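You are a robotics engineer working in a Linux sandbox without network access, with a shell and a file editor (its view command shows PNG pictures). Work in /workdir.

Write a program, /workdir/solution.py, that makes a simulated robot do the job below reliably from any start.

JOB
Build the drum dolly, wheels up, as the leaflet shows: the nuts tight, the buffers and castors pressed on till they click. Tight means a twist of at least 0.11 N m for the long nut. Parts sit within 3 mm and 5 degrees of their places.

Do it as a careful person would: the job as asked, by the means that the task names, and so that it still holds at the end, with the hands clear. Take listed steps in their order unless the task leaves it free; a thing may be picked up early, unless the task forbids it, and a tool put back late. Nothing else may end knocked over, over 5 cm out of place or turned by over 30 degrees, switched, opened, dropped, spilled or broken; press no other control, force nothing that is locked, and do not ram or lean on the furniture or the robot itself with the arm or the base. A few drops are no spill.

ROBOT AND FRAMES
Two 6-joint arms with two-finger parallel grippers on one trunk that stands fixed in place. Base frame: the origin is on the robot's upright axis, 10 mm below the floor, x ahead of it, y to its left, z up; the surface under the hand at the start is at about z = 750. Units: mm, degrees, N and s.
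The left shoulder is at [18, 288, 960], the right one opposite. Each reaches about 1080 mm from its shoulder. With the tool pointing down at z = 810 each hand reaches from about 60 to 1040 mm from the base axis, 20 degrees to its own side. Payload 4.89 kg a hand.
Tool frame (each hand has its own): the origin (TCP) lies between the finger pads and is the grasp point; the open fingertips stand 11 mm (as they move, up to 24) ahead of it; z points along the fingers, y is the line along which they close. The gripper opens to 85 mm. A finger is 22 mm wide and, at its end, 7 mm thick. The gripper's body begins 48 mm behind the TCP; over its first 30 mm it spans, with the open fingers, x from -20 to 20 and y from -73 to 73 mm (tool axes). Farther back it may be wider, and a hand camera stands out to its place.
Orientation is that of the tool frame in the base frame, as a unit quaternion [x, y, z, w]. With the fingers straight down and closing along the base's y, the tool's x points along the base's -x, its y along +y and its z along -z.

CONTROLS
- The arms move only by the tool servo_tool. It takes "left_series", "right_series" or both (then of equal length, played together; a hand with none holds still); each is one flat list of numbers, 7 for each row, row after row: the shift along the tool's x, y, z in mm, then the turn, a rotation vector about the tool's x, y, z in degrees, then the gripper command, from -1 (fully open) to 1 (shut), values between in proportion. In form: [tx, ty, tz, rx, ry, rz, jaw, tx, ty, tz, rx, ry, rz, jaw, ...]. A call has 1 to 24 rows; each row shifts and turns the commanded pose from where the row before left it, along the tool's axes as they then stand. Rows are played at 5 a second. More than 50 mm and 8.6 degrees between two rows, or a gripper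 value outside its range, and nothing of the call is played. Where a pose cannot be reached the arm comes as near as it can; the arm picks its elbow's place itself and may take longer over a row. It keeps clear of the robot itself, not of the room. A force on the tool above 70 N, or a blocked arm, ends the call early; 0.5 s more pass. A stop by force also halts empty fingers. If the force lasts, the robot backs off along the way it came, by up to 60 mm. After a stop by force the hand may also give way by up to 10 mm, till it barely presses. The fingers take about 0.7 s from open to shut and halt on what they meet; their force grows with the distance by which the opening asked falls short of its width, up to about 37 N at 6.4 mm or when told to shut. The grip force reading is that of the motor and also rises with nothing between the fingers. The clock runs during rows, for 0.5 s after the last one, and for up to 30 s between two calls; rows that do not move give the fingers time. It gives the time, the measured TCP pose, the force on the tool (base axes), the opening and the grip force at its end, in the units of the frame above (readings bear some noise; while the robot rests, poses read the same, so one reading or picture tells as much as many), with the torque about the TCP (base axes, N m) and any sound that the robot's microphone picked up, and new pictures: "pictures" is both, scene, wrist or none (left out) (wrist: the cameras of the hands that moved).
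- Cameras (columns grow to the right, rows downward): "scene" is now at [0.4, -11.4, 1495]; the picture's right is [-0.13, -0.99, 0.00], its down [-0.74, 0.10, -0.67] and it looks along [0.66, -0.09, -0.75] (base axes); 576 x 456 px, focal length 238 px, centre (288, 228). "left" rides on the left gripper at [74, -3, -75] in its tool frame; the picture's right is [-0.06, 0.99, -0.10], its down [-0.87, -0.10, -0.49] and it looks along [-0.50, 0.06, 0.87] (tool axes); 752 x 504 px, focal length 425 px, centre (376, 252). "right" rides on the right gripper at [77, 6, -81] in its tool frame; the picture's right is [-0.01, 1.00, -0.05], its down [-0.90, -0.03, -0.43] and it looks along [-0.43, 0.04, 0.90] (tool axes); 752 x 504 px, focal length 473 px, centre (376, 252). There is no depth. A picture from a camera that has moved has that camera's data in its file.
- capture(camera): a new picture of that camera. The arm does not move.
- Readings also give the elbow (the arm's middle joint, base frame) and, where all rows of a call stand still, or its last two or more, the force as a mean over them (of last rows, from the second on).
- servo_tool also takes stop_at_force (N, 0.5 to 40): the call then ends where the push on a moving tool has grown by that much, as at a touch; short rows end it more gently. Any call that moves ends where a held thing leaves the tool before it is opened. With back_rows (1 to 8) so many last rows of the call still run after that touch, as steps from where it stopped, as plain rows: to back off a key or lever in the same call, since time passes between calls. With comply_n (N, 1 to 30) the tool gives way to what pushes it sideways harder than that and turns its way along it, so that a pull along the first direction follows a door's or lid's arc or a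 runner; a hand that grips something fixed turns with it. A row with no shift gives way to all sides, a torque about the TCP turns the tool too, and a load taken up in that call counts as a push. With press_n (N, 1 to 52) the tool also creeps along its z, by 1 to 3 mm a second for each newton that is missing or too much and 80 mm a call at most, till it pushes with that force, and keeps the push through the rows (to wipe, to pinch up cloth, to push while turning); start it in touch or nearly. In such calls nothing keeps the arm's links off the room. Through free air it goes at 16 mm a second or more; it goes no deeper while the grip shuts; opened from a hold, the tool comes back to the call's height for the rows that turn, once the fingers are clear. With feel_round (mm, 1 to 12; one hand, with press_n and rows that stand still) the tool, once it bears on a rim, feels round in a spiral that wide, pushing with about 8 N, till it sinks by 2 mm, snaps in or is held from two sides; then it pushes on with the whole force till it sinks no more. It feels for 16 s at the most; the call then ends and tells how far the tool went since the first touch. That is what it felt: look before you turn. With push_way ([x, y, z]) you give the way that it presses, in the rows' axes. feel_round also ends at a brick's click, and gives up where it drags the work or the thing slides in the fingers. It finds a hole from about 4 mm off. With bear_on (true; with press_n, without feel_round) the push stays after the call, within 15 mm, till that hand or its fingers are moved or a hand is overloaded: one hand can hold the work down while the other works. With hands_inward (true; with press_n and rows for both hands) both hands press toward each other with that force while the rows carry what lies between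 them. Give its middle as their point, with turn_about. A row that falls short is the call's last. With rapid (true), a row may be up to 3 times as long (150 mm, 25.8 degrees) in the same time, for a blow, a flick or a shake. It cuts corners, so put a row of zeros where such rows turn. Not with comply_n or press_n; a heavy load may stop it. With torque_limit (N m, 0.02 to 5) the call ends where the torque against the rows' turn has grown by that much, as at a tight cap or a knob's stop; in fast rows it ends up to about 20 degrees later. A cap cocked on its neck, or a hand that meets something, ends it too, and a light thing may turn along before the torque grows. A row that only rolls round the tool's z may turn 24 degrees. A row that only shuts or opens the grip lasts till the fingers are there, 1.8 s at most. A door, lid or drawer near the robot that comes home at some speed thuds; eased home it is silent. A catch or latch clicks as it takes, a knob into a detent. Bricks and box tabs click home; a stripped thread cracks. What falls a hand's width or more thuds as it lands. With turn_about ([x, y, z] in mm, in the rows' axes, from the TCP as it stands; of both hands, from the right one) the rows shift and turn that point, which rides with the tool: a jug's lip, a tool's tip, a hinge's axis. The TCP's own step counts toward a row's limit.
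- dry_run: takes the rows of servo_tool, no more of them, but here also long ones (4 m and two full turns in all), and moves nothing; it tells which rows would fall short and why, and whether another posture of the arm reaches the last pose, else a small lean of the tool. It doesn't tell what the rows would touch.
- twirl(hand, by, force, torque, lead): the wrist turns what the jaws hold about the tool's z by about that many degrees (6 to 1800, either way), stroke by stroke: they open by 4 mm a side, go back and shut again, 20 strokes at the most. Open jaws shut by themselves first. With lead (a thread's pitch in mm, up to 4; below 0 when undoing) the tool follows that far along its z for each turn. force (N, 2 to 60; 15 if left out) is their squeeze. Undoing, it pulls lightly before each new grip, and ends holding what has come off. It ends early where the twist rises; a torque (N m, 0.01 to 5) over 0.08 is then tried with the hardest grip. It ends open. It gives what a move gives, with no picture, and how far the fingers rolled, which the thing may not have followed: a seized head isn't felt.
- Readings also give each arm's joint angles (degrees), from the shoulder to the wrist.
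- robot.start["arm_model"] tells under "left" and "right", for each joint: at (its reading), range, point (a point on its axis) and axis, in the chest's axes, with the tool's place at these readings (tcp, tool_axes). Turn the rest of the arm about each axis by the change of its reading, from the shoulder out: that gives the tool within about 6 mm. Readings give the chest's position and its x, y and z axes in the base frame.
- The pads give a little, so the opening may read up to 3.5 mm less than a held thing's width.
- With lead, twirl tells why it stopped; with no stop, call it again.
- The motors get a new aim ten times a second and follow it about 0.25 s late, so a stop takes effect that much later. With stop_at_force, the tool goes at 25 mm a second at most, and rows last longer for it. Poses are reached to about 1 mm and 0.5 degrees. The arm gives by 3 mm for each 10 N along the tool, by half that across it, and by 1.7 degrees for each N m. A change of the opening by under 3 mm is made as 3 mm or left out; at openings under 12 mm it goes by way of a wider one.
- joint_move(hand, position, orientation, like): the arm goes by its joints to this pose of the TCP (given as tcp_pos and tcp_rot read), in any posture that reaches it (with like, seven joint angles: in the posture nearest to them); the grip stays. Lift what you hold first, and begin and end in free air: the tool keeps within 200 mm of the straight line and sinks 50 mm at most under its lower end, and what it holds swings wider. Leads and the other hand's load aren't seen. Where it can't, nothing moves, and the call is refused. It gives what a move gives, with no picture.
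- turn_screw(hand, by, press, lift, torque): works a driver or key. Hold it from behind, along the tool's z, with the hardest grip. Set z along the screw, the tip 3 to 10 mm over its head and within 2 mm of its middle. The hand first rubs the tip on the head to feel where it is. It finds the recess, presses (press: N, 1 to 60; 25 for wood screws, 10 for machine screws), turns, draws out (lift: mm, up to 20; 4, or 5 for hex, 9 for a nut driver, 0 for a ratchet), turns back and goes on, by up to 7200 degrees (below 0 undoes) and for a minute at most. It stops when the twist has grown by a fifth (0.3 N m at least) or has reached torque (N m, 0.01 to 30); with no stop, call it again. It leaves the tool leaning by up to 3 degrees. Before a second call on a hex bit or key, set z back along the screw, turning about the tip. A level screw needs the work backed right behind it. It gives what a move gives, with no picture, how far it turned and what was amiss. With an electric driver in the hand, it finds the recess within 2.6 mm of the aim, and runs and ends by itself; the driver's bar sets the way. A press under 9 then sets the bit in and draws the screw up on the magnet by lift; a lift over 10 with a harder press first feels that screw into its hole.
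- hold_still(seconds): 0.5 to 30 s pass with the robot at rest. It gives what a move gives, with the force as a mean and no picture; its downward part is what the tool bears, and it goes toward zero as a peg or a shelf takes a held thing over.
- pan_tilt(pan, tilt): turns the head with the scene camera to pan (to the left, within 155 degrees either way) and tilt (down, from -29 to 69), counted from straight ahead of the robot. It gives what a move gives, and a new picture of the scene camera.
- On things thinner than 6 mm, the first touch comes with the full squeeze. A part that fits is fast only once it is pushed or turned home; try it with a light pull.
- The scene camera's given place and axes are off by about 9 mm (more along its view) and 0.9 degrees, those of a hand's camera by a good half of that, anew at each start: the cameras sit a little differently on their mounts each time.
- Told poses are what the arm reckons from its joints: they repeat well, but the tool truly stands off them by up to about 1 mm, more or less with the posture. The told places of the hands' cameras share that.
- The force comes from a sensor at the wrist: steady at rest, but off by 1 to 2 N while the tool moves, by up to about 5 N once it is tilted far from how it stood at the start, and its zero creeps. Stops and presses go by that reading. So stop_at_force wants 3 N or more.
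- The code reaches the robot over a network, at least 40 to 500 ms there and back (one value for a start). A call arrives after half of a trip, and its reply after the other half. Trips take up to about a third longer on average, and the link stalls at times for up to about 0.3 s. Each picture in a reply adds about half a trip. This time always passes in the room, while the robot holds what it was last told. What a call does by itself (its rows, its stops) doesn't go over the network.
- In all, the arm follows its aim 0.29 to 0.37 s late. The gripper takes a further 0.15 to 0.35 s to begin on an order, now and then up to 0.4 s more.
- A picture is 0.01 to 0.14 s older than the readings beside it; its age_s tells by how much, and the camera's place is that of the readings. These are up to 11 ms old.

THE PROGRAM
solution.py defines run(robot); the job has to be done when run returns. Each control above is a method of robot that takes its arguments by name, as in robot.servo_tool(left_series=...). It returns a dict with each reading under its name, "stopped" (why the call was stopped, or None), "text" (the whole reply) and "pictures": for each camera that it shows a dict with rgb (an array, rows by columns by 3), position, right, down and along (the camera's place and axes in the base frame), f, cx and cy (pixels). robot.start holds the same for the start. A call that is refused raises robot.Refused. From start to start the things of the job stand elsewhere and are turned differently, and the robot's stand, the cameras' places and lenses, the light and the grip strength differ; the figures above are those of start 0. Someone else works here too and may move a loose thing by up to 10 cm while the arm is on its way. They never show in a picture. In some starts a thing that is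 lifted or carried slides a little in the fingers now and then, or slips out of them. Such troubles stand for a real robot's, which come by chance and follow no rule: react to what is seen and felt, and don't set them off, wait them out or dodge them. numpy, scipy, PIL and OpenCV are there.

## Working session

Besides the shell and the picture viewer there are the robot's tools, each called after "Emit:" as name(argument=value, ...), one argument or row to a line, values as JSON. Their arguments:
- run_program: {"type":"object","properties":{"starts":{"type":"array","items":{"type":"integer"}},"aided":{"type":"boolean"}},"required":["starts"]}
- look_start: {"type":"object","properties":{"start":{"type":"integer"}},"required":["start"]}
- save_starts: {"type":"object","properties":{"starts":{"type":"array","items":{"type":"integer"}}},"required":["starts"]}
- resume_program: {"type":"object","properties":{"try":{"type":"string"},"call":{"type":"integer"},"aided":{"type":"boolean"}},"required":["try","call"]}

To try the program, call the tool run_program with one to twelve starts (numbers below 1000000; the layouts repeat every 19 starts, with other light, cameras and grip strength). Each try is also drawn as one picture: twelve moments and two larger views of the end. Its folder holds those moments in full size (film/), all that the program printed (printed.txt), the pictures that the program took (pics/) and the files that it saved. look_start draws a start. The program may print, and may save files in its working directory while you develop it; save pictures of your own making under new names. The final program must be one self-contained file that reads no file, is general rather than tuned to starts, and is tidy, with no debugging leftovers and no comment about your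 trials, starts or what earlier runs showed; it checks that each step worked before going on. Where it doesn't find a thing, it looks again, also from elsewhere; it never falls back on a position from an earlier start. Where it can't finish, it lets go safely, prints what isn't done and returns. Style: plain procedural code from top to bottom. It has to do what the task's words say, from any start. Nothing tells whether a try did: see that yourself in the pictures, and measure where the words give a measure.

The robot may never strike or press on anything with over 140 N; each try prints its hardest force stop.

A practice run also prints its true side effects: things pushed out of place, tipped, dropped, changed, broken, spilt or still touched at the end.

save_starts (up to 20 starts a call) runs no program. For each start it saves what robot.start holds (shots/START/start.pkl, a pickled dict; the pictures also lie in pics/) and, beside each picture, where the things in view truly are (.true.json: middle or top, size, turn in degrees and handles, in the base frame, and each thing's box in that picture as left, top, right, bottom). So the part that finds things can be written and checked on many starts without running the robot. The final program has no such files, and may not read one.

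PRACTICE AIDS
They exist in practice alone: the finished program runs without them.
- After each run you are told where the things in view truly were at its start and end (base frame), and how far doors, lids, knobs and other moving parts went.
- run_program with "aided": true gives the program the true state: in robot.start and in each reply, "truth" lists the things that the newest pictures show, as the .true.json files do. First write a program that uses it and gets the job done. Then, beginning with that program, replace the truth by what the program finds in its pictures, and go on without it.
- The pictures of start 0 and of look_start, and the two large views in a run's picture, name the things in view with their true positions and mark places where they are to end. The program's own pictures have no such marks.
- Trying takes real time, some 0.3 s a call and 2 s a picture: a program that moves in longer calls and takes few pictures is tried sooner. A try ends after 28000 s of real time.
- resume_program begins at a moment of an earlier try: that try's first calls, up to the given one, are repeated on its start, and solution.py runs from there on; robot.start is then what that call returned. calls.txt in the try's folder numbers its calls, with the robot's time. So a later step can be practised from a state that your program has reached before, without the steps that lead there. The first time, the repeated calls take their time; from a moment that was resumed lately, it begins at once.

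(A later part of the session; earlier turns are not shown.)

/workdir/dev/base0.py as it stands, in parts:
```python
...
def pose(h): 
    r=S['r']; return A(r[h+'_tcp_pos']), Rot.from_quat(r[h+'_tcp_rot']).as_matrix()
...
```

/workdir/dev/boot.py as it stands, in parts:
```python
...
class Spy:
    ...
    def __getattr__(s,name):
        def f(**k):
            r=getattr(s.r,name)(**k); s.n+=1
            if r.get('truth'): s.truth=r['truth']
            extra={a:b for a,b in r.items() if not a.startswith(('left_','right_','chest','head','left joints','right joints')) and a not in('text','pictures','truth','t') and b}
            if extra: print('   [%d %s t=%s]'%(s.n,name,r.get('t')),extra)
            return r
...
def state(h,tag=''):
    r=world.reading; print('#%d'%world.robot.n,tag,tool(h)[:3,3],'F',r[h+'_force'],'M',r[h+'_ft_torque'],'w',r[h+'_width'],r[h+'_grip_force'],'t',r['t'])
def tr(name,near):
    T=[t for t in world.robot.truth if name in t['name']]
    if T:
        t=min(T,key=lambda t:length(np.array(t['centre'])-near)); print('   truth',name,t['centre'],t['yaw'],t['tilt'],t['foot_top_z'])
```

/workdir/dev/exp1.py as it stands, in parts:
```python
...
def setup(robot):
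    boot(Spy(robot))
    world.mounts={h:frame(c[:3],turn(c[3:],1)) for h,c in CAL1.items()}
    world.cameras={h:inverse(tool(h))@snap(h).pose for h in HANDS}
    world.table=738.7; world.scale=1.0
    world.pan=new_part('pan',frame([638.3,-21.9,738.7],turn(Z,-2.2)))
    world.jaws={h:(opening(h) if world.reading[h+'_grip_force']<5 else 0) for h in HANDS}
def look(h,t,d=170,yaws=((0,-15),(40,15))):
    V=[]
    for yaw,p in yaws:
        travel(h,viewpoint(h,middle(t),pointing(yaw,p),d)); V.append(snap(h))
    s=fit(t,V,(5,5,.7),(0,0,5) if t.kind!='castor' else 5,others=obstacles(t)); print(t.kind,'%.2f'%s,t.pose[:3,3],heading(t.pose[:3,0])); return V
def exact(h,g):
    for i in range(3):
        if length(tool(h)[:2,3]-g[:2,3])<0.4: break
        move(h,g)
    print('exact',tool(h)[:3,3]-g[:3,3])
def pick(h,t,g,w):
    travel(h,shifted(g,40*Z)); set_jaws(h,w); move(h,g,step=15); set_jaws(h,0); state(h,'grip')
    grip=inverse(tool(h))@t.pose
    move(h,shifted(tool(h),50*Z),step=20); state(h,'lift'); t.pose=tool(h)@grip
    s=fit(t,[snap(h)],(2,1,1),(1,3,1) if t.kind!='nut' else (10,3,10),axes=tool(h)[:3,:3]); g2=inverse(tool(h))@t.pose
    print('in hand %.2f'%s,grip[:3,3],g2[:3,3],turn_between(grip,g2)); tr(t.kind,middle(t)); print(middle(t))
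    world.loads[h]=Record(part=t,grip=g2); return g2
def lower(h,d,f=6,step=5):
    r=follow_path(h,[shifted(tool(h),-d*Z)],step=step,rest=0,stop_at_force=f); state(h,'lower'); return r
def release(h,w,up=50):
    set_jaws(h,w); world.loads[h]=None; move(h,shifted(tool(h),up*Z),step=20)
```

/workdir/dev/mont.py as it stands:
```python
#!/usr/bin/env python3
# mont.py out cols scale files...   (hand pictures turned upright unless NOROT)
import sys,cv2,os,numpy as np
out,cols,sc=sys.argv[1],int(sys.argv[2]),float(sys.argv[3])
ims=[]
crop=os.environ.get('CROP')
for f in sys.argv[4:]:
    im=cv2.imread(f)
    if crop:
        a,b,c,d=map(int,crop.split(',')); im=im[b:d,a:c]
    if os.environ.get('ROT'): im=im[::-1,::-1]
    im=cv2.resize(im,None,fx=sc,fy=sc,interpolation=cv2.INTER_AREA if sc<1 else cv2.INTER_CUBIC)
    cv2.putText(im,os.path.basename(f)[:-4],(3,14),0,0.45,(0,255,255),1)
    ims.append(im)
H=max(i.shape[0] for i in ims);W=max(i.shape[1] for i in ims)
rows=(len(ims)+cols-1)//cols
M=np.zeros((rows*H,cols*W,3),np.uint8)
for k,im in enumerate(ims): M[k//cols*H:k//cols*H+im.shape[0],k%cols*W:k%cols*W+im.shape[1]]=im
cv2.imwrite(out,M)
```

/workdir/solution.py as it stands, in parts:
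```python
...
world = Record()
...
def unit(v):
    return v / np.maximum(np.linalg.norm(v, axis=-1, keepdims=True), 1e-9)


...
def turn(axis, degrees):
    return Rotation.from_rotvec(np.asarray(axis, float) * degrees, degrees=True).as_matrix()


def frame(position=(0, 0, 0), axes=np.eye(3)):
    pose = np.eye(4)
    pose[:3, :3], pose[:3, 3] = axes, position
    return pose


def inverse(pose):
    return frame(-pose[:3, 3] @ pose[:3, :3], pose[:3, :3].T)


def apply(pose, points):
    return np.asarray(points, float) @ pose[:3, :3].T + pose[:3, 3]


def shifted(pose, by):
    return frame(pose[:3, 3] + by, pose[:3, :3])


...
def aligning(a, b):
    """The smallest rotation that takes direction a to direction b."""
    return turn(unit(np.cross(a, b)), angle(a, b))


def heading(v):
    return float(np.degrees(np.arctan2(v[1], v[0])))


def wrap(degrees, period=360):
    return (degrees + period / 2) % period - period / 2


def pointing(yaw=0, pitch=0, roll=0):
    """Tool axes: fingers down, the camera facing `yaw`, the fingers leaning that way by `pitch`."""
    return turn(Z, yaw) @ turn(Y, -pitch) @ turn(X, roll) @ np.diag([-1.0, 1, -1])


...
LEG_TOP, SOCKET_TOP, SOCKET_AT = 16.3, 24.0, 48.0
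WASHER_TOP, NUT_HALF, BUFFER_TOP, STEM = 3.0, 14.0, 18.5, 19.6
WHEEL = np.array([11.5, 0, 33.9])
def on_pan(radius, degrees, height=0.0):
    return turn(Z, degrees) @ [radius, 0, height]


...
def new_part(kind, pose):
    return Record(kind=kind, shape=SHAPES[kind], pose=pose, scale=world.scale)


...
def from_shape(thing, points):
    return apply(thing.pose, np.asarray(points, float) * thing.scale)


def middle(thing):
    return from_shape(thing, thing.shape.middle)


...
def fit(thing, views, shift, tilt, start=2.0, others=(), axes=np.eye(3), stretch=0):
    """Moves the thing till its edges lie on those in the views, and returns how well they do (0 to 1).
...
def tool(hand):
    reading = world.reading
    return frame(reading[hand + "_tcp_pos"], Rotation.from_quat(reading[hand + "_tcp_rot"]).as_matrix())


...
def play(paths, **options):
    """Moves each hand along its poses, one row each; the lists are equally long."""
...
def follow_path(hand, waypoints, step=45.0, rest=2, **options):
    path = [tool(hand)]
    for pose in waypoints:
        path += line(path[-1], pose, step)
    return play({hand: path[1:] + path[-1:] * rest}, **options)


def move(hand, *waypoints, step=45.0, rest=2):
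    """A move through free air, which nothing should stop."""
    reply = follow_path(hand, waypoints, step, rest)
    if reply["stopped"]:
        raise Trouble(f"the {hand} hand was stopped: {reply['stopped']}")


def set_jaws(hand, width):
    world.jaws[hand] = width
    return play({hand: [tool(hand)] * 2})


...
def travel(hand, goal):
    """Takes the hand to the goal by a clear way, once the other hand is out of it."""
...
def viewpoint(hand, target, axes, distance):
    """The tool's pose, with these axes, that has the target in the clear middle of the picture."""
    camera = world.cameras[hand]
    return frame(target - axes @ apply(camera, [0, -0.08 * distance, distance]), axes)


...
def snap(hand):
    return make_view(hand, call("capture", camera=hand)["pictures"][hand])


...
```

View /workdir/v/a.png

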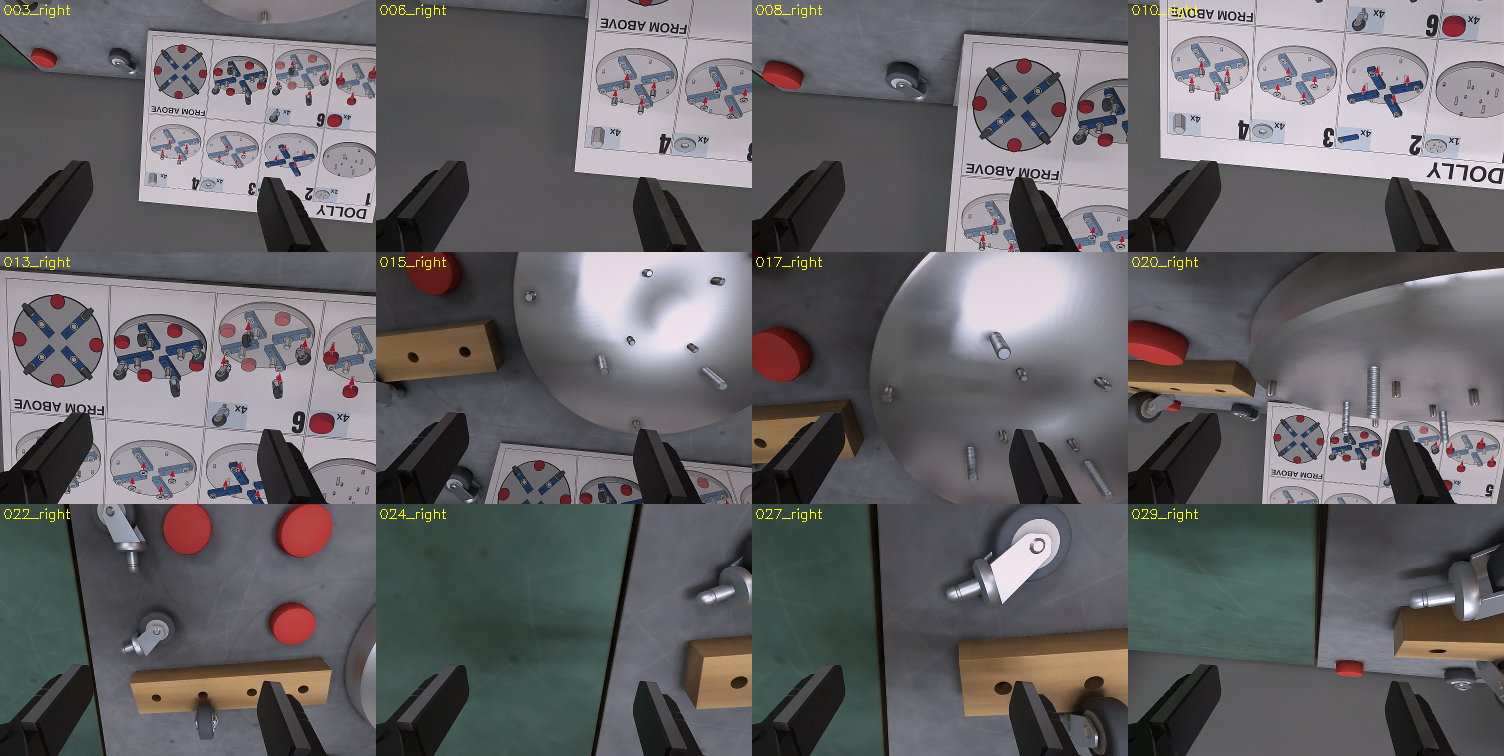

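```bash
cd /workdir && tail -5 runs/009_start1/calls.txt | cut -c1-200; cat > dev/t.py <<'E'
def run(robot):
    setup(robot); h='right'
    seat=world.pan.pose@frame(on_pan(72,135,28),turn(Z,135))
    leg=new_part('leg',seat); nut=new_part('nut',shifted(seat,33*Z)); world.parts=[leg,nut]
    set_jaws('left',85)
    V=look(h,world.pan,230,((0,-15),(60,15),(-50,10)))
    print('leg',fit(leg,V,3,(0,0,2),others=[nut]),leg.pose[:3,3],heading(leg.pose[:3,0]))
    pin=apply(world.pan.pose,on_pan(122.2,-90,28))
    b=new_part('buffer',frame([528,-253,739])); look(h,b)
    grip=pick(h,b,frame(b.pose[:3,3]+Z*(24+5),pointing(5)),60)
    g=frame(pin+20*Z,pointing(0)@grip[:3,:3])@inverse(grip); travel(h,shifted(g,20*Z)); move(h,g); exact(h,g); snap(h)
    lower(h,22,6,3); print('bottom',(tool(h)@grip)[2,3]-world.table); snap(h); tr('buffer',pin)
    for f in (10,20,30,40,50):
        r=play({h:[tool(h)]*5},press_n=f); state(h,'press %d'%f); print('bottom',(tool(h)@grip)[2,3]-world.table); snap(h); tr('buffer',pin)
        if f==10: print(r['text'])
    release(h,60); snap(h); tr('buffer',pin); tr('pan',pin)
    b.pose=frame(pin); world.parts.append(b)
    print('CALL',world.robot.n)
    pin=apply(world.pan.pose,on_pan(122.2,180,28))
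    b=new_part('buffer',frame([619,-240,739])); set_jaws(h,85); look(h,b)
    grip=pick(h,b,frame(b.pose[:3,3]+Z*(24+5),pointing(5)),60)
    g=frame(pin+16*Z+2.0*X,pointing(0)@grip[:3,:3])@inverse(grip); travel(h,shifted(g,20*Z)); move(h,g); exact(h,g); snap(h)
    r=play({h:[tool(h)]*5},press_n=45,feel_round=4); state(h,'feel'); print(r['text']); print('bottom',(tool(h)@grip)[2,3]-world.table); snap(h); tr('buffer',pin)
    release(h,60); snap(h); tr('buffer',pin); tr('pan',pin)
    print('CALL',world.robot.n)
E
cat src/*.py dev/boot.py dev/exp1.py dev/t.py > solution.py
```

```text
85 273.7 s twirl
86 273.8 s capture
87 275.4 s servo_tool
88 277.1 s servo_tool
89 277.2 s capture
```

Emit:
resume_program(
  try="009_start1",
  call=89,
  aided=true,
)

```text
start 1: the program ran to its end; ended at 381 s after 63 calls; force stops 1, the hardest at 70 N; side effects: none; picture: runs/012_start1/film.png
truly, at the start (base frame, mm): dolly pan middle [638.0, -22.0, 769.0], turned -92.0 degrees; dolly leg middle [603.0, 172.0, 751.0], turned 5.0 degrees; thick washer middle [701.0, 361.0, 758.0], turned -87.0 degrees; dolly leg middle [601.0, 333.0, 751.0], turned 66.0 degrees; thick washer middle [705.0, 302.0, 758.0], turned 76.0 degrees; dolly leg middle [888.0, 420.0, 751.0], turned -96.0 degrees; thick washer middle [707.0, 250.0, 758.0], turned -82.0 degrees; dolly leg middle [505.0, 341.0, 751.0], turned -104.0 degrees; thick washer middle [715.0, 194.0, 758.0], turned 89.0 degrees; long nut middle [925.0, 311.0, 747.0], turned -169.0 degrees; swivel castor middle [924.0, -253.0, 752.0], turned -79.0 degrees; round buffer middle [528.0, -253.0, 749.0], turned 174.0 degrees; long nut middle [508.0, 177.0, 747.0], turned 24.0 degrees; swivel castor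 middle [645.0, -398.0, 752.0], turned -154.0 degrees; round buffer middle [929.0, -423.0, 749.0], turned 159.0 degrees; long nut middle [637.0, 244.0, 747.0], turned 28.0 degrees
truly, at the end (base frame, mm): dolly pan middle [638.0, -23.0, 769.0], turned -92.0 degrees; dolly leg middle [603.0, 172.0, 751.0], turned 5.0 degrees; dolly leg middle [582.0, 36.0, 779.0], turned 134.0 degrees; dolly leg middle [888.0, 420.0, 751.0], turned -96.0 degrees; thick washer middle [589.0, 31.0, 784.0], turned -132.0 degrees; dolly leg middle [505.0, 341.0, 751.0], turned -104.0 degrees; round buffer middle [633.0, -145.0, 777.0], turned 165.0 degrees; long nut middle [589.0, 30.0, 800.0], turned -54.0 degrees; swivel castor middle [645.0, -398.0, 752.0], turned -154.0 degrees; long nut middle [637.0, 244.0, 747.0], turned 28.0 degrees; swivel castor middle [539.0, -420.0, 752.0], turned -86.0 degrees; round buffer middle [516.0, -18.0, 778.0], turned -108.0 degrees; long nut middle [764.0, 250.0, 747.0], turned -76.0 degrees; swivel castor middle [744.0, -321.0, 770.0], turned -170.0 degrees; round buffer middle [533.0, -357.0, 749.0], turned 66.0 degrees; folded blue shorts middle [500.0, 631.0, 762.0], turned -89.0 degrees
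, the hardest at 70 N'}
   [49 servo_tool t=346.2] {'stops so far': '1, the hardest at 70 N'}
   [50 servo_tool t=348.5] {'stops so far': '1, the hardest at 70 N'}
#50 grip [ 618.4 -239.6  767.4] F [-0.3, -0.4, 0.9] M [0.05, -0.05, -0.01] w 43.2 36.0 t 348.5
   [51 servo_tool t=350.2] {'stops so far': '1, the hardest at 70 N'}
#51 lift [ 618.8 -239.7  817.7] F [0.1, -0.1, -0.7] M [0.0, 0.01, -0.03] w 43.2 36.6 t 350.2
in hand 0.85 [-0.65 -0.38 28.91] [-2.4  -0.17 31.05] [-0.05  0.25 -0.02]
   truth buffer [620.0, -240.0, 799.0] -105.0 0 [789.0, 809.0]
[ 621.37 -239.65  795.91]
   [53 servo_tool t=353.2] {'stops so far': '1, the hardest at 70 N'}
   [54 servo_tool t=354.5] {'stops so far': '1, the hardest at 70 N'}
   [55 servo_tool t=355.8] {'stops so far': '1, the hardest at 70 N'}
   [56 servo_tool t=357.1] {'stops so far': '1, the hardest at 70 N'}
   [57 servo_tool t=358.4] {'stops so far': '1, the hardest at 70 N'}
exact [ 0.01 -0.47  0.62]
   [59 servo_tool t=377.4] {'the right tool went since the first touch': [-0.3, -0.4, 0.0], 'stops so far': '1, the hardest at 70 N'}
#59 feel [514.6 -18.3 796.9] F [-1.6, 4.7, 6.5] M [0.14, -0.04, 0.01] w 43.2 36.5 t 377.4
t: 377.4
left_tcp_pos: [430.4, 479.6, 998.7]
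left_tcp_rot: [0.001, 1.0, 0.0, 0.001]
left_force: [-0.3, -0.3, -0.8]
left_mean force: [-0.31, 0.0, -0.54]
left_ft_torque: [0.05, -0.03, -0.01]
left_width: 85.3
left_grip_force: 0.0
left_joint angles: [-30.1, -16.5, 0.0, 125.4, 109.0, 89.9, -30.2]
left_elbow: [-41.0, 353.0, 1367.0]
right_tcp_pos: [514.6, -18.3, 796.9]
right_tcp_rot: [-0.009, 1.0, 0.003, 0.002]
right_force: [-1.6, 4.7, 6.5]
right_mean force: [-0.76, -0.44, 7.08]
right_ft_torque: [0.14, -0.04, 0.01]
right_width: 43.2
right_grip_force: 36.5
right_joint angles: [28.6, 31.3, 0.0, 105.3, 136.9, 89.9, 27.6]
right_elbow: [251.3, -308.0, 1322.8]
right joints allow a turn about the tool's z of: [140.0, -200.0]
the right tool went since the first touch: [-0.3, -0.4, 0.0]
chest position: [-0.0, 0.2, 960.0]
chest axes: [[1.0, 0.0, 0.0001], [0.0, 1.0, -0.0001], [-0.0001, 0.0001, 1.0]]
head pan, tilt: [-0.8, 48.7]
stops so far: 1, the hardest at 70 N
bottom 27.15805894818368
   truth buffer [516.0, -18.0, 778.0] -108.0 0 [768.0, 789.0]
   [61 servo_tool t=379.5] {'stops so far': '1, the hardest at 70 N'}
   [62 servo_tool t=381.2] {'stops so far': '1, the hardest at 70 N'}
   truth buffer [516.0, -18.0, 778.0] -108.0 0 [768.0, 789.0]
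   truth pan [638.0, -23.0, 769.0] -92.0 0 [739.0, 799.0]
CALL 63
```

```bash
cd /workdir && grep -v "^left\|^right\|^chest\|^head" runs/012_start1/printed.txt | head -50 | cut -c1-330; ls runs/012_start1/pics | grep png | tr '\n' ' '
```

```text
pan 0.54 [638.21 -22.43 738.03] -2.0330044222500536
leg 0.7514420276983201 [588.82  29.46 766.32] 134.55091311691757
buffer 0.74 [ 528.28 -253.11  738.93] 1.5620309603996383
#18 grip [ 527.5 -253.2  767.9] F [0.0, -0.3, 0.2] M [0.02, 0.0, 0.0] w 43.2 36.6 t 309.7
#19 lift [ 528.  -253.2  817.6] F [0.0, -0.2, -0.5] M [0.01, -0.01, -0.01] w 43.2 36.2 t 311.4
in hand 0.79 [-0.73  0.02 28.97] [-2.2  -0.08 31.45] [ 0.1   0.36 -0.01]
   truth buffer [529.0, -253.0, 798.0] 174.0 0 [788.0, 809.0]
[ 530.32 -253.1   795.4 ]
exact [ 0.23 -0.83  1.02]
   [27 servo_tool t=321.0] {'stopped': "stopped in row 7 (right hand): the force on the tool changed by as much as was asked; the commanded pose now lies on the row's line, as far along as the tool got", 'stopped in row 7 (right hand)': "the force on the tool changed by as much as was asked; the commanded pose now lies on the ro
#27 lower [ 632.3 -144.7  806.2] F [0.5, 0.0, -0.3] M [0.06, 0.04, -0.01] w 43.2 36.5 t 321.0
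bottom 36.05323196627296
   truth buffer [633.0, -145.0, 787.0] 169.0 0 [777.0, 798.0]
#29 press 10 [ 632.3 -144.6  797.3] F [-0.4, -0.8, 9.3] M [0.03, 0.1, -0.01] w 43.2 36.7 t 322.9
bottom 27.157821061738446
   truth buffer [633.0, -145.0, 778.0] 169.0 0 [768.0, 789.0]
t: 322.9
#31 press 20 [ 632.5 -144.6  797.1] F [-1.9, -1.8, 20.9] M [-0.03, 0.13, 0.0] w 43.2 36.4 t 324.9
bottom 26.962535905677214
   truth buffer [633.0, -145.0, 778.0] 169.0 0 [768.0, 788.0]
   [33 servo_tool t=326.8] {'heard': 'snap'}
#33 press 30 [ 632.2 -144.6  795.8] F [-3.5, -0.4, 28.8] M [0.05, 0.07, 0.07] w 43.2 36.6 t 326.8
bottom 25.667292092398498
   truth buffer [633.0, -145.0, 777.0] 168.0 0 [767.0, 787.0]
#35 press 40 [ 632.6 -144.6  790.9] F [-6.8, -1.1, 38.0] M [-0.04, 0.09, 0.05] w 42.4 35.3 t 328.7
bottom 20.772238176669134
   truth buffer [633.0, -145.0, 777.0] 165.0 0 [767.0, 787.0]
   [37 servo_tool t=329.9] {'stopped': 'stopped in row 2 (right hand): the force on the tool passed its limit at 70 N (the readings are from after the stop); the commanded pose is now the measured one', 'stops so far': '1, the hardest at 70 N', 'stopped in row 2 (right hand)': 'the force on the tool passed its limit at 70 N (the
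#37 press 50 [ 632.9 -144.6  788.6] F [-3.5, -1.9, 3.3] M [0.26, -0.03, -0.01] w 42.4 35.0 t 329.9
bottom 18.462597499537992
   truth buffer [633.0, -145.0, 777.0] 165.0 0 [767.0, 787.0]
   [39 servo_tool t=332.1] {'stops so far': '1, the hardest at 70 N'}
   [40 servo_tool t=333.8] {'stops so far': '1, the hardest at 70 N'}
   truth buffer [633.0, -145.0, 777.0] 165.0 0 [767.0, 787.0]
   truth pan [638.0, -23.0, 769.0] -92.0 0 [739.0, 799.0]
CALL 41
   [42 servo_tool t=335.7] {'stops so far': '1, the hardest at 70 N'}
   [43 servo_tool t=337.4] {'stops so far': '1, the hardest at 70 N'}
   [45 servo_tool t=340.2] {'stops so far': '1, the hardest at 70 N'}
buffer 0.76 [ 619.2  -239.91  738.49] 0.9027726891157172
   [47 servo_tool t=342.7] {'stops so far': '1, the hardest at 70 N'}
   [48 servo_tool t=344.4] {'stops so far': '1, the hardest at 70 N'}
   [49 servo_tool t=346.2] {'stops so far': '1, the hardest at 70 N'}
   [50 servo_tool t=348.5] {'stops so far': '1, the hardest at 70 N'}
#50 grip [ 618.4 -239.6  767.4] F [-0.3, -0.4, 0.9] M [0.05, -0.05, -0.01] w 43.2 36.0 t 348.5
   [51 servo_tool t=350.2] {'stops so far': '1, the hardest at 70 N'}
#51 lift [ 618.8 -239.7  817.7] F [0.1, -0.1, -0.7] M [0.0, 0.01, -0.03] w 43.2 36.6 t 350.2
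in hand 0.85 [-0.65 -0.38 28.91] [-2.4  -0.17 31.05] [-0.05  0.25 -0.02]
   truth buffer [620.0, -240.0, 799.0] -105.0 0 [789.0, 809.0]
[ 621.37 -239.65  795.91]
113_left.png 114_left.png 115_right.png 119_right.png 122_right.png 124_right.png 126_right.png 128_right.png 135_right.png 141_right.png 143_right.png 146_right.png 148_right.png 150_right.png 152_right.png 154_right.png 157_right.png 160_right.png 163_right.png 169_right.png 176_right.png 179_right.png 182_right.png 
```

```bash
cd /workdir && python3 dev/mont.py v/a.png 3 0.66 runs/012_start1/pics/{119,122,124,128,135,141,143,157,182}_right.png
```

```text
(no output)
```

View /workdir/v/a.png

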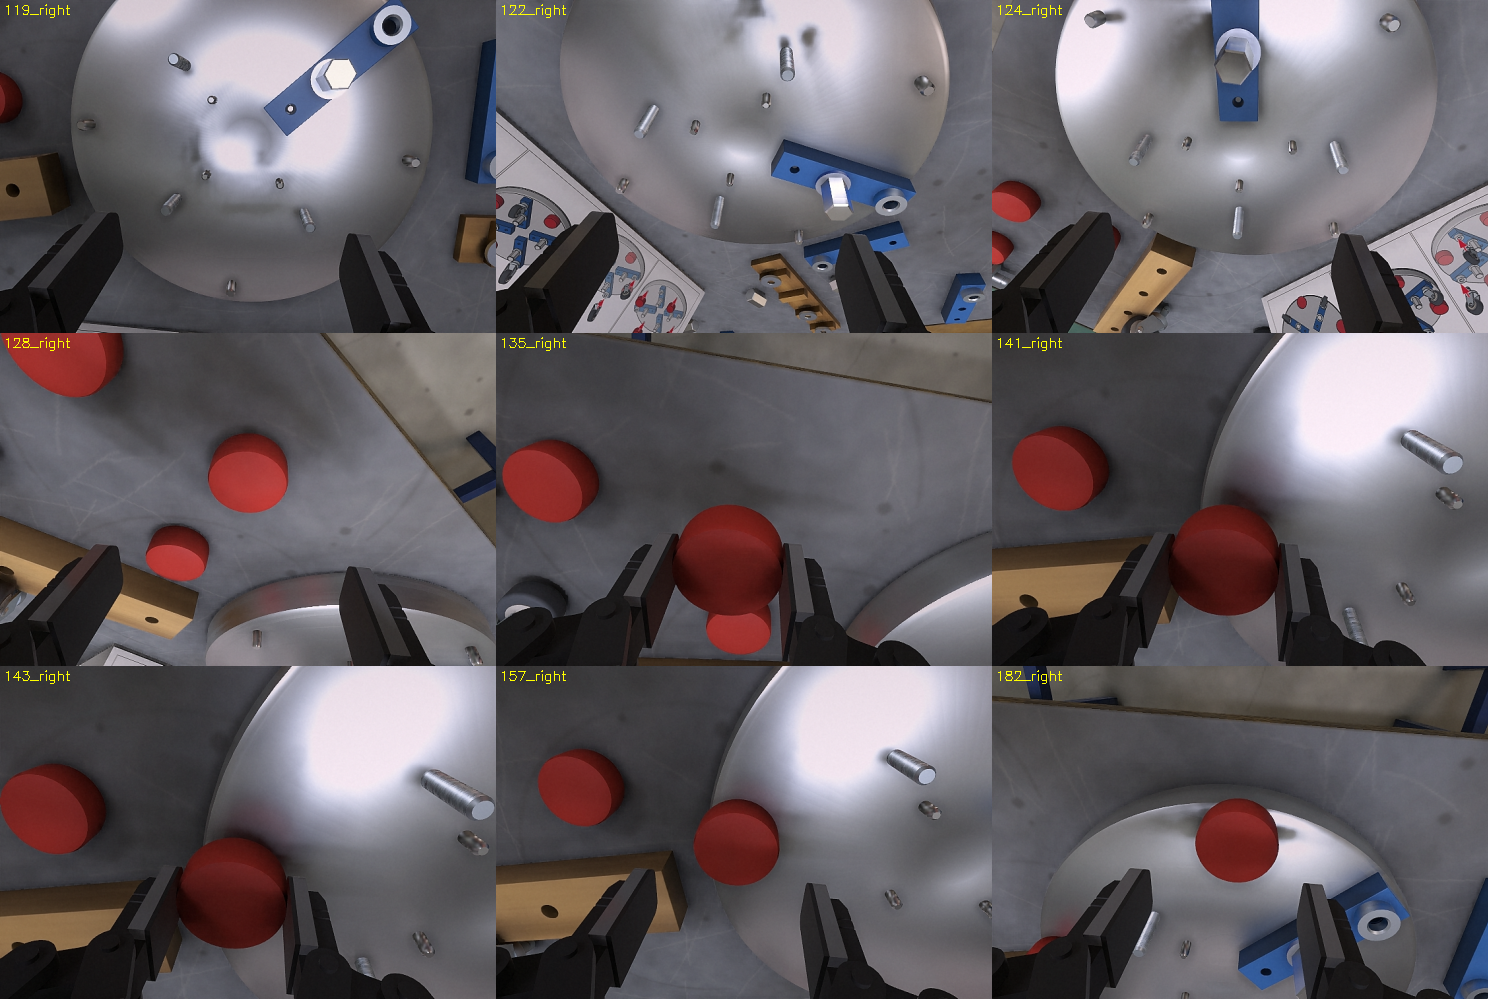

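```bash
cd /workdir && sed -i "s/a not in('text','pictures','truth','t') and b}/a not in('text','pictures','truth','t','stops so far') and not a.startswith('stopped in') and b}\n            if 'stopped' in extra: extra['stopped']=extra['stopped'][:110]/" dev/boot.py && cat > dev/t.py <<'E'
def run(robot):
    setup(robot); h='right'
    world.pan.pose=frame([638.2,-22.4,738.7],turn(Z,-2.1))
    seat=frame([588.8,29.5,766.5],turn(Z,134.5))
    leg=new_part('leg',seat); nut=new_part('nut',shifted(seat,33*Z)); world.parts=[leg,nut]
    set_jaws('left',85)
    c=new_part('castor',np.eye(4)); at=np.array([645,-398,752.])
    V=[]
    for yaw,p in ((0,-15),(40,15)):
        travel(h,viewpoint(h,at,pointing(yaw,p),190)); V.append(snap(h))
    best=[]
    for s in (94,-94):
        for yaw in (-154,26):
            R=turn(Z,yaw)@turn(X,s); c.pose=frame(at-R@c.shape.middle,R); best.append((fit(c,V,5,5,3),s,yaw,c.pose))
    print([b[:3] for b in best]); c.pose=max(best,key=lambda b:b[0])[3]; print(middle(c),c.pose)
    u=-c.pose[:3,2]; R=pointing(heading(u)+180,-45)
    wc=from_shape(c,WHEEL); corner=np.r_[wc[:2],world.table+2]; tipc=corner+11*unit(unit(u*[1,1,0])+Z)
    grip=pick(h,c,frame(tipc-23*R[:,2],R),56)
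    sock=from_shape(leg,[SOCKET_AT,0,SOCKET_TOP])
    R2=pointing(40,45); Rn=R2@grip[:3,:3]; Rn=aligning(Rn[:,2],Z)@Rn
    g=frame(sock+Z*(STEM+4),Rn)@inverse(grip); travel(h,shifted(g,40*Z)); move(h,g); exact(h,g); snap(h); tr('castor',sock)
    print('CALL',world.robot.n)
    lower(h,25,6,3); print('collar',(tool(h)@grip)[:3,3]-sock); snap(h); tr('castor',sock)
    r=play({h:[tool(h)]*5},press_n=8,push_way=list(-tool(h)[2,:3])); state(h,'press'); print('collar',(tool(h)@grip)[:3,3]-sock); snap(h); tr('castor',sock)
    set_jaws(h,56); world.loads[h]=None; move(h,shifted(tool(h),-50*tool(h)[:3,2]),step=20); snap(h); tr('castor',sock)
    c.pose=frame(sock+Z,Rn); world.parts.append(c); set_jaws(h,85); look(h,c,170); print(c.pose[:3,3]-sock,c.pose[:3,2])
    yaw=wrap(heading(c.pose[:3,0]),180)
    g=frame(from_shape(c,WHEEL)+Z*(24-10),pointing(yaw)); travel(h,shifted(g,50*Z)); set_jaws(h,42); move(h,g,step=15); set_jaws(h,0); state(h,'regrip'); snap(h); tr('castor',sock)
    by=wrap(134.5-heading(c.pose[:3,0])); print('by',by)
    T=tool(h); move(h,*[frame(sock,turn(Z,by*t))@frame(-sock)@T for t in np.linspace(0,1,23)[1:]]); state(h,'turned'); snap(h); tr('castor',sock)
    print('CALL',world.robot.n)
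    for f in (10,15,20,25,30,35):
        r=play({h:[tool(h)]*5},press_n=f); state(h,'press %d'%f); snap(h); tr('castor',sock)
        if r.get('heard'): break
    release(h,45); snap(h); tr('castor',sock); tr('pan',sock)
E
cat src/*.py dev/boot.py dev/exp1.py dev/t.py > solution.py
```

```text
(no output)
```

Emit:
resume_program(
  try="009_start1",
  call=89,
  aided=true,
)

```text
start 1: the program ran to its end; ended at 350 s after 45 calls; force stops 0; side effects: none; picture: runs/013_start1/film.png
truly, at the start (base frame, mm): dolly pan middle [638.0, -22.0, 769.0], turned -92.0 degrees; dolly leg middle [603.0, 172.0, 751.0], turned 5.0 degrees; thick washer middle [701.0, 361.0, 758.0], turned -87.0 degrees; dolly leg middle [601.0, 333.0, 751.0], turned 66.0 degrees; thick washer middle [705.0, 302.0, 758.0], turned 76.0 degrees; dolly leg middle [888.0, 420.0, 751.0], turned -96.0 degrees; thick washer middle [707.0, 250.0, 758.0], turned -82.0 degrees; dolly leg middle [505.0, 341.0, 751.0], turned -104.0 degrees; thick washer middle [715.0, 194.0, 758.0], turned 89.0 degrees; long nut middle [925.0, 311.0, 747.0], turned -169.0 degrees; swivel castor middle [924.0, -253.0, 752.0], turned -79.0 degrees; round buffer middle [528.0, -253.0, 749.0], turned 174.0 degrees; long nut middle [508.0, 177.0, 747.0], turned 24.0 degrees; swivel castor middle [645.0, -398.0, 752.0], turned -154.0 degrees; round buffer middle [929.0, -423.0, 749.0], turned 159.0 degrees; long nut middle [637.0, 244.0, 747.0], turned 28.0 degrees
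truly, at the end (base frame, mm): dolly pan middle [638.0, -22.0, 769.0], turned -92.0 degrees; dolly leg middle [603.0, 172.0, 751.0], turned 5.0 degrees; dolly leg middle [582.0, 36.0, 779.0], turned 134.0 degrees; dolly leg middle [888.0, 420.0, 751.0], turned -96.0 degrees; thick washer middle [589.0, 31.0, 784.0], turned -132.0 degrees; dolly leg middle [505.0, 341.0, 751.0], turned -104.0 degrees; swivel castor middle [924.0, -253.0, 752.0], turned -79.0 degrees; round buffer middle [528.0, -253.0, 749.0], turned 174.0 degrees; long nut middle [589.0, 30.0, 800.0], turned -54.0 degrees; swivel castor middle [549.0, 71.0, 807.0], turned 134.0 degrees; long nut middle [637.0, 244.0, 747.0], turned 28.0 degrees; round buffer middle [619.0, -240.0, 749.0], turned -105.0 degrees; long nut middle [764.0, 250.0, 747.0], turned -76.0 degrees; swivel castor middle [744.0, -321.0, 770.0], turned -170.0 degrees; ribbed strip middle [705.0, 278.0, 748.0], turned -87.0 degrees; folded blue shorts middle [500.0, 631.0, 762.0], turned -89.0 degrees
[(np.float64(0.6293489098437416), 94, -154), (np.float64(0.11753429214685492), 94, 26), (np.float64(0.08653996760994663), -94, -154), (np.float64(0.19490901122660495), -94, 26)]
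[ 645.14 -398.09  750.54] [[  -0.9    -0.05   -0.44  660.64]
 [  -0.44    0.04    0.89 -409.56]
 [  -0.03    1.     -0.06  751.77]
 [   0.      0.      0.      1.  ]]
#12 grip [ 631.9 -376.9  764.6] F [-0.7, -0.7, 1.3] M [0.14, 0.02, 0.19] w 40.0 36.6 t 299.6
#13 lift [ 631.4 -377.2  814.6] F [-0.3, -1.0, -0.4] M [0.07, 0.03, 0.15] w 40.0 36.8 t 301.3
in hand 0.75 [ 20.71 -11.18  38.77] [ 21.47 -11.43  38.94] [ 0.21 -0.06  0.75]
   truth castor [645.0, -398.0, 802.0] -155.0 94 [786.0, 818.0]
[ 645.09 -398.88  801.  ]
exact [-0.24  0.16 -0.12]
   truth castor [549.0, 70.0, 832.0] 130.0 1 [795.0, 869.0]
CALL 17
   [18 servo_tool t=310.2] {'stopped': 'stopped in row 9 (right hand): the force on the tool changed by as much as was asked; the commanded pose now l'}
#18 lower [536.3  62.8 835.7] F [0.3, -0.1, -0.8] M [-0.04, -0.02, 0.05] w 40.0 36.4 t 310.2
collar [0.13 0.04 3.42]
   truth castor [549.0, 70.0, 812.0] 130.0 1 [775.0, 849.0]
#20 press [536.   63.  832.5] F [-0.4, 2.0, 8.0] M [-0.08, -0.16, 0.11] w 40.0 37.4 t 312.1
collar [0.23 0.29 0.4 ]
   truth castor [549.0, 70.0, 809.0] 130.0 1 [772.0, 846.0]
   truth castor [549.0, 71.0, 809.0] 130.0 0 [772.0, 845.0]
castor 0.59 [555.3   63.43 791.25] 129.49122642746124
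[ 0.14 -0.3   0.75] [-0.02  0.02  1.  ]
#33 regrip [547.7  73.8 839. ] F [-0.3, -0.5, 0.4] M [0.06, 0.0, 0.0] w 23.1 36.4 t 334.5
   truth castor [550.0, 71.0, 809.0] 129.0 1 [772.0, 846.0]
by 5.008773572538757
#35 turned [546.4  72.7 838.8] F [0.2, 2.7, 0.1] M [0.16, 0.01, 0.0] w 23.1 36.7 t 340.3
   truth castor [549.0, 70.0, 809.0] 134.0 0 [772.0, 845.0]
CALL 36
#37 press 10 [546.3  72.7 838.5] F [-2.2, 1.2, 10.5] M [0.1, 0.06, -0.02] w 23.1 36.8 t 342.2
   truth castor [549.0, 70.0, 808.0] 134.0 0 [772.0, 845.0]
#39 press 15 [546.4  73.  838.4] F [-3.2, 0.7, 16.4] M [0.0, 0.08, -0.05] w 23.1 36.6 t 344.1
   truth castor [549.0, 70.0, 808.0] 134.0 0 [772.0, 845.0]
   [41 servo_tool t=346.0] {'heard': 'snap'}
#41 press 20 [546.5  72.9 837.4] F [-4.3, -0.7, 19.3] M [-0.03, 0.02, -0.24] w 23.1 37.0 t 346.0
   truth castor [549.0, 71.0, 807.0] 134.0 0 [771.0, 844.0]
   truth castor [549.0, 71.0, 807.0] 134.0 0 [771.0, 844.0]
   truth pan [638.0, -22.0, 769.0] -92.0 0 [739.0, 799.0]
```

```bash
cd /workdir && tail -12 runs/013_start1/calls.txt; ls runs/013_start1/pics | grep png | tr '\n' ' '; python3 dev/mont.py v/a.png 4 0.5 $(ls runs/013_start1/pics/*right.png | sed -n 2,13p); cat > dev/t.py <<'E'
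def run(robot):
    setup(robot); h='right'
    sock=np.array([555.2,63.7,790.5]); T=tool(h)
    release(h,45,40); set_jaws(h,0); state(h); snap(h)
    lower(h,15,5,3); snap(h)
    for f in (10,15,18,21,25,30,35,40,45,50):
        r=play({h:[tool(h)]*5},press_n=f); state(h,'press %d'%f); snap(h); tr('castor',sock)
        if r.get('heard'): break
    r=play({h:[tool(h)]*5},press_n=52); state(h,'press 52'); snap(h); tr('castor',sock); tr('pan',sock)
    move(h,shifted(T,40*Z)); set_jaws(h,42); move(h,T,step=15); set_jaws(h,0); state(h,'regrip')
    T=tool(h); r=play({h:[frame(sock,turn(Z,10*t))@frame(-sock)@T for t in np.linspace(0,1,10)[1:]]},torque_limit=0.2); state(h,'turned'); snap(h); tr('castor',sock); tr('pan',sock)
    r=follow_path(h,[shifted(tool(h),4*Z)],step=.5,rest=0,stop_at_force=5); state(h,'pull'); snap(h); tr('castor',sock); tr('pan',sock)
    release(h,45); snap(h); tr('castor',sock); tr('pan',sock)
E
cat src/*.py dev/boot.py dev/exp1.py dev/t.py > solution.py
```

```text
123 334.7 s capture
124 340.3 s servo_tool
125 340.4 s capture
126 342.2 s servo_tool
127 342.3 s capture
128 344.1 s servo_tool
129 344.2 s capture
130 346.0 s servo_tool
131 346.1 s capture
132 348.1 s servo_tool
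133 349.9 s servo_tool
134 350.0 s capture
114_left.png 115_left.png 116_right.png 120_right.png 122_right.png 129_right.png 132_right.png 135_right.png 137_right.png 140_right.png 143_right.png 145_right.png 151_right.png 153_right.png 155_right.png 157_right.png 159_right.png 163_right.png 
```

View /workdir/v/a.png

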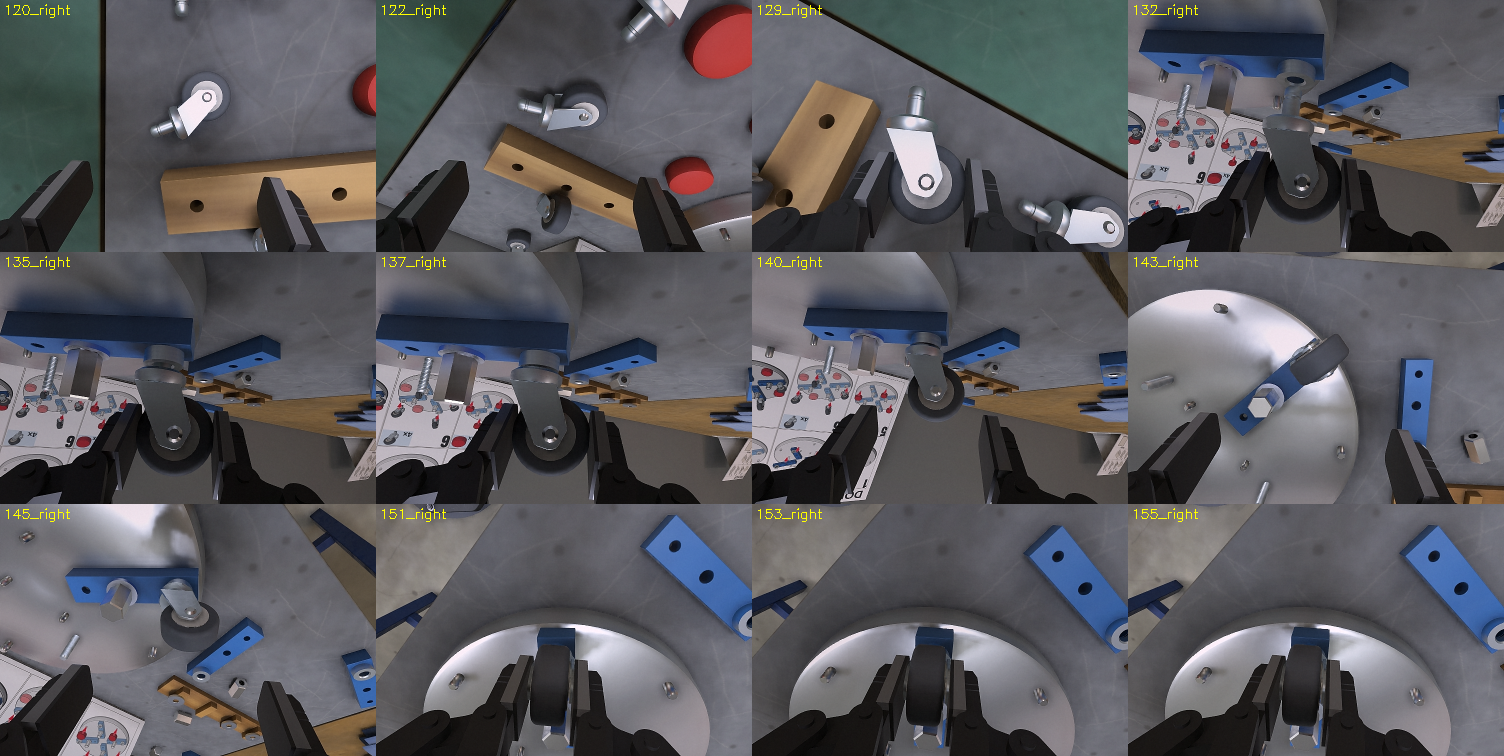

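Emit:
resume_program(
  try="013_start1",
  call=125,
  aided=true,
)

```text
start 1: the program ran to its end; ended at 385 s after 41 calls; force stops 0; side effects: none; picture: runs/014_start1/film.png
truly, at the start (base frame, mm): dolly pan middle [638.0, -22.0, 769.0], turned -92.0 degrees; dolly leg middle [603.0, 172.0, 751.0], turned 5.0 degrees; thick washer middle [701.0, 361.0, 758.0], turned -87.0 degrees; dolly leg middle [601.0, 333.0, 751.0], turned 66.0 degrees; thick washer middle [705.0, 302.0, 758.0], turned 76.0 degrees; dolly leg middle [888.0, 420.0, 751.0], turned -96.0 degrees; thick washer middle [707.0, 250.0, 758.0], turned -82.0 degrees; dolly leg middle [505.0, 341.0, 751.0], turned -104.0 degrees; thick washer middle [715.0, 194.0, 758.0], turned 89.0 degrees; long nut middle [925.0, 311.0, 747.0], turned -169.0 degrees; swivel castor middle [924.0, -253.0, 752.0], turned -79.0 degrees; round buffer middle [528.0, -253.0, 749.0], turned 174.0 degrees; long nut middle [508.0, 177.0, 747.0], turned 24.0 degrees; swivel castor middle [645.0, -398.0, 752.0], turned -154.0 degrees; round buffer middle [929.0, -423.0, 749.0], turned 159.0 degrees; long nut middle [637.0, 244.0, 747.0], turned 28.0 degrees
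truly, at the end (base frame, mm): dolly pan middle [638.0, -22.0, 769.0], turned -92.0 degrees; dolly leg middle [603.0, 172.0, 751.0], turned 5.0 degrees; thick washer middle [701.0, 361.0, 758.0], turned -87.0 degrees; dolly leg middle [582.0, 36.0, 779.0], turned 135.0 degrees; thick washer middle [705.0, 302.0, 758.0], turned 76.0 degrees; dolly leg middle [888.0, 420.0, 751.0], turned -96.0 degrees; thick washer middle [589.0, 31.0, 784.0], turned -132.0 degrees; dolly leg middle [505.0, 341.0, 751.0], turned -104.0 degrees; thick washer middle [715.0, 194.0, 758.0], turned 89.0 degrees; swivel castor middle [924.0, -253.0, 752.0], turned -79.0 degrees; round buffer middle [528.0, -253.0, 749.0], turned 174.0 degrees; long nut middle [589.0, 30.0, 800.0], turned -54.0 degrees; swivel castor middle [551.0, 72.0, 809.0], turned 119.0 degrees; round buffer middle [929.0, -423.0, 749.0], turned 159.0 degrees; long nut middle [637.0, 244.0, 747.0], turned 28.0 degrees; round buffer middle [619.0, -240.0, 749.0], turned -105.0 degrees
 [0.02, 0.01, -0.01] w 0.0 19.1 t 346.9
#7 lower [546.6  73.6 882.2] F [-0.1, 0.0, 0.4] M [-0.01, -0.02, -0.01] w 0.0 19.2 t 348.8
#9 press 10 [547.2  74.6 878.1] F [1.1, 1.0, 8.8] M [0.13, -0.03, -0.01] w 0.0 19.3 t 350.7
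   truth castor [545.0, 74.0, 819.0] 123.0 10 [778.0, 859.0]
#11 press 15 [547.4  75.1 877.9] F [0.6, 2.7, 14.4] M [0.21, 0.01, 0.0] w 0.0 19.3 t 352.6
   truth castor [545.0, 74.0, 819.0] 123.0 10 [778.0, 859.0]
#13 press 18 [547.5  75.4 877.7] F [0.7, 3.3, 18.1] M [0.3, 0.02, 0.0] w 0.0 19.4 t 354.5
   truth castor [545.0, 75.0, 819.0] 123.0 10 [778.0, 859.0]
#15 press 21 [547.7  75.7 877.6] F [1.8, 3.7, 19.8] M [0.29, 0.0, -0.02] w 0.0 19.0 t 356.4
   truth castor [545.0, 75.0, 819.0] 124.0 10 [778.0, 859.0]
#17 press 25 [548.7  76.9 877.3] F [1.5, 4.6, 25.6] M [0.36, 0.02, 0.02] w 0.0 26.8 t 358.4
   truth castor [546.0, 75.0, 818.0] 124.0 10 [778.0, 859.0]
#19 press 30 [549.   77.6 877.3] F [1.5, 5.2, 29.2] M [0.36, 0.05, -0.01] w 0.0 27.4 t 360.3
   truth castor [546.0, 76.0, 818.0] 124.0 11 [778.0, 859.0]
#21 press 35 [549.1  77.7 877.1] F [2.5, 5.8, 35.4] M [0.38, 0.09, -0.03] w 0.0 26.9 t 362.2
   truth castor [546.0, 76.0, 818.0] 124.0 11 [778.0, 859.0]
#23 press 40 [549.5  78.1 877. ] F [1.5, 7.1, 39.4] M [0.39, 0.13, -0.05] w 0.0 26.8 t 364.1
   truth castor [546.0, 76.0, 818.0] 124.0 11 [778.0, 858.0]
#25 press 45 [549.7  78.6 876.8] F [1.5, 8.1, 44.7] M [0.41, 0.18, -0.04] w 0.0 27.0 t 366.1
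   truth castor [546.0, 76.0, 818.0] 124.0 11 [778.0, 858.0]
#27 press 50 [550.   79.  876.6] F [2.8, 8.5, 48.6] M [0.4, 0.21, -0.08] w 0.0 26.2 t 368.0
   truth castor [547.0, 76.0, 818.0] 124.0 11 [778.0, 858.0]
#29 press 52 [550.7  79.4 876.6] F [2.2, 9.3, 52.5] M [0.41, 0.24, -0.06] w 0.0 27.1 t 369.9
   truth castor [547.0, 77.0, 818.0] 124.0 11 [777.0, 858.0]
   truth pan [638.0, -22.0, 769.0] -92.0 0 [739.0, 799.0]
#34 regrip [549.7  77.3 876.7] F [0.0, -0.5, 0.1] M [0.06, -0.02, -0.01] w 0.0 30.1 t 376.2
#35 turned [546.7  75.4 877.1] F [0.1, -0.3, 0.1] M [0.04, 0.0, -0.01] w 0.0 29.6 t 378.7
   truth castor [551.0, 72.0, 809.0] 119.0 0 [772.0, 845.0]
   truth pan [638.0, -22.0, 769.0] -92.0 0 [739.0, 799.0]
#37 pull [546.8  75.3 881.4] F [0.5, -0.3, -0.4] M [0.04, 0.07, -0.02] w 0.0 30.1 t 381.2
   truth castor [551.0, 72.0, 809.0] 119.0 0 [772.0, 845.0]
   truth pan [638.0, -22.0, 769.0] -92.0 0 [739.0, 799.0]
   truth castor [551.0, 72.0, 809.0] 119.0 0 [772.0, 845.0]
   truth pan [638.0, -22.0, 769.0] -92.0 0 [739.0, 799.0]
```

```bash
cd /workdir && head -5 runs/014_start1/printed.txt | cut -c1-200; sed -n 120,136p runs/014_start1/calls.txt; python3 dev/mont.py v/a.png 3 0.66 $(ls runs/014_start1/pics/*right.png | sed -n 1,6p)
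```

```text
#5  [546.7  73.5 897.5] F [0.1, -0.2, -0.1] M [0.02, 0.01, -0.01] w 0.0 19.1 t 346.9
#7 lower [546.6  73.6 882.2] F [-0.1, 0.0, 0.4] M [-0.01, -0.02, -0.01] w 0.0 19.2 t 348.8
#9 press 10 [547.2  74.6 878.1] F [1.1, 1.0, 8.8] M [0.13, -0.03, -0.01] w 0.0 19.3 t 350.7
   truth castor [545.0, 74.0, 819.0] 123.0 10 [778.0, 859.0]
#11 press 15 [547.4  75.1 877.9] F [0.6, 2.7, 14.4] M [0.21, 0.01, 0.0] w 0.0 19.3 t 352.6
120 329.8 s servo_tool
121 332.5 s servo_tool
122 334.4 s servo_tool
123 334.5 s capture
124 340.1 s servo_tool
125 340.2 s capture
126 340.4 s capture
127 340.6 s capture
128 343.4 s servo_tool
129 344.9 s servo_tool
130 346.9 s servo_tool
131 347.0 s capture
132 348.8 s servo_tool
133 348.9 s capture
134 350.7 s servo_tool
135 350.8 s capture
136 352.6 s servo_tool
```

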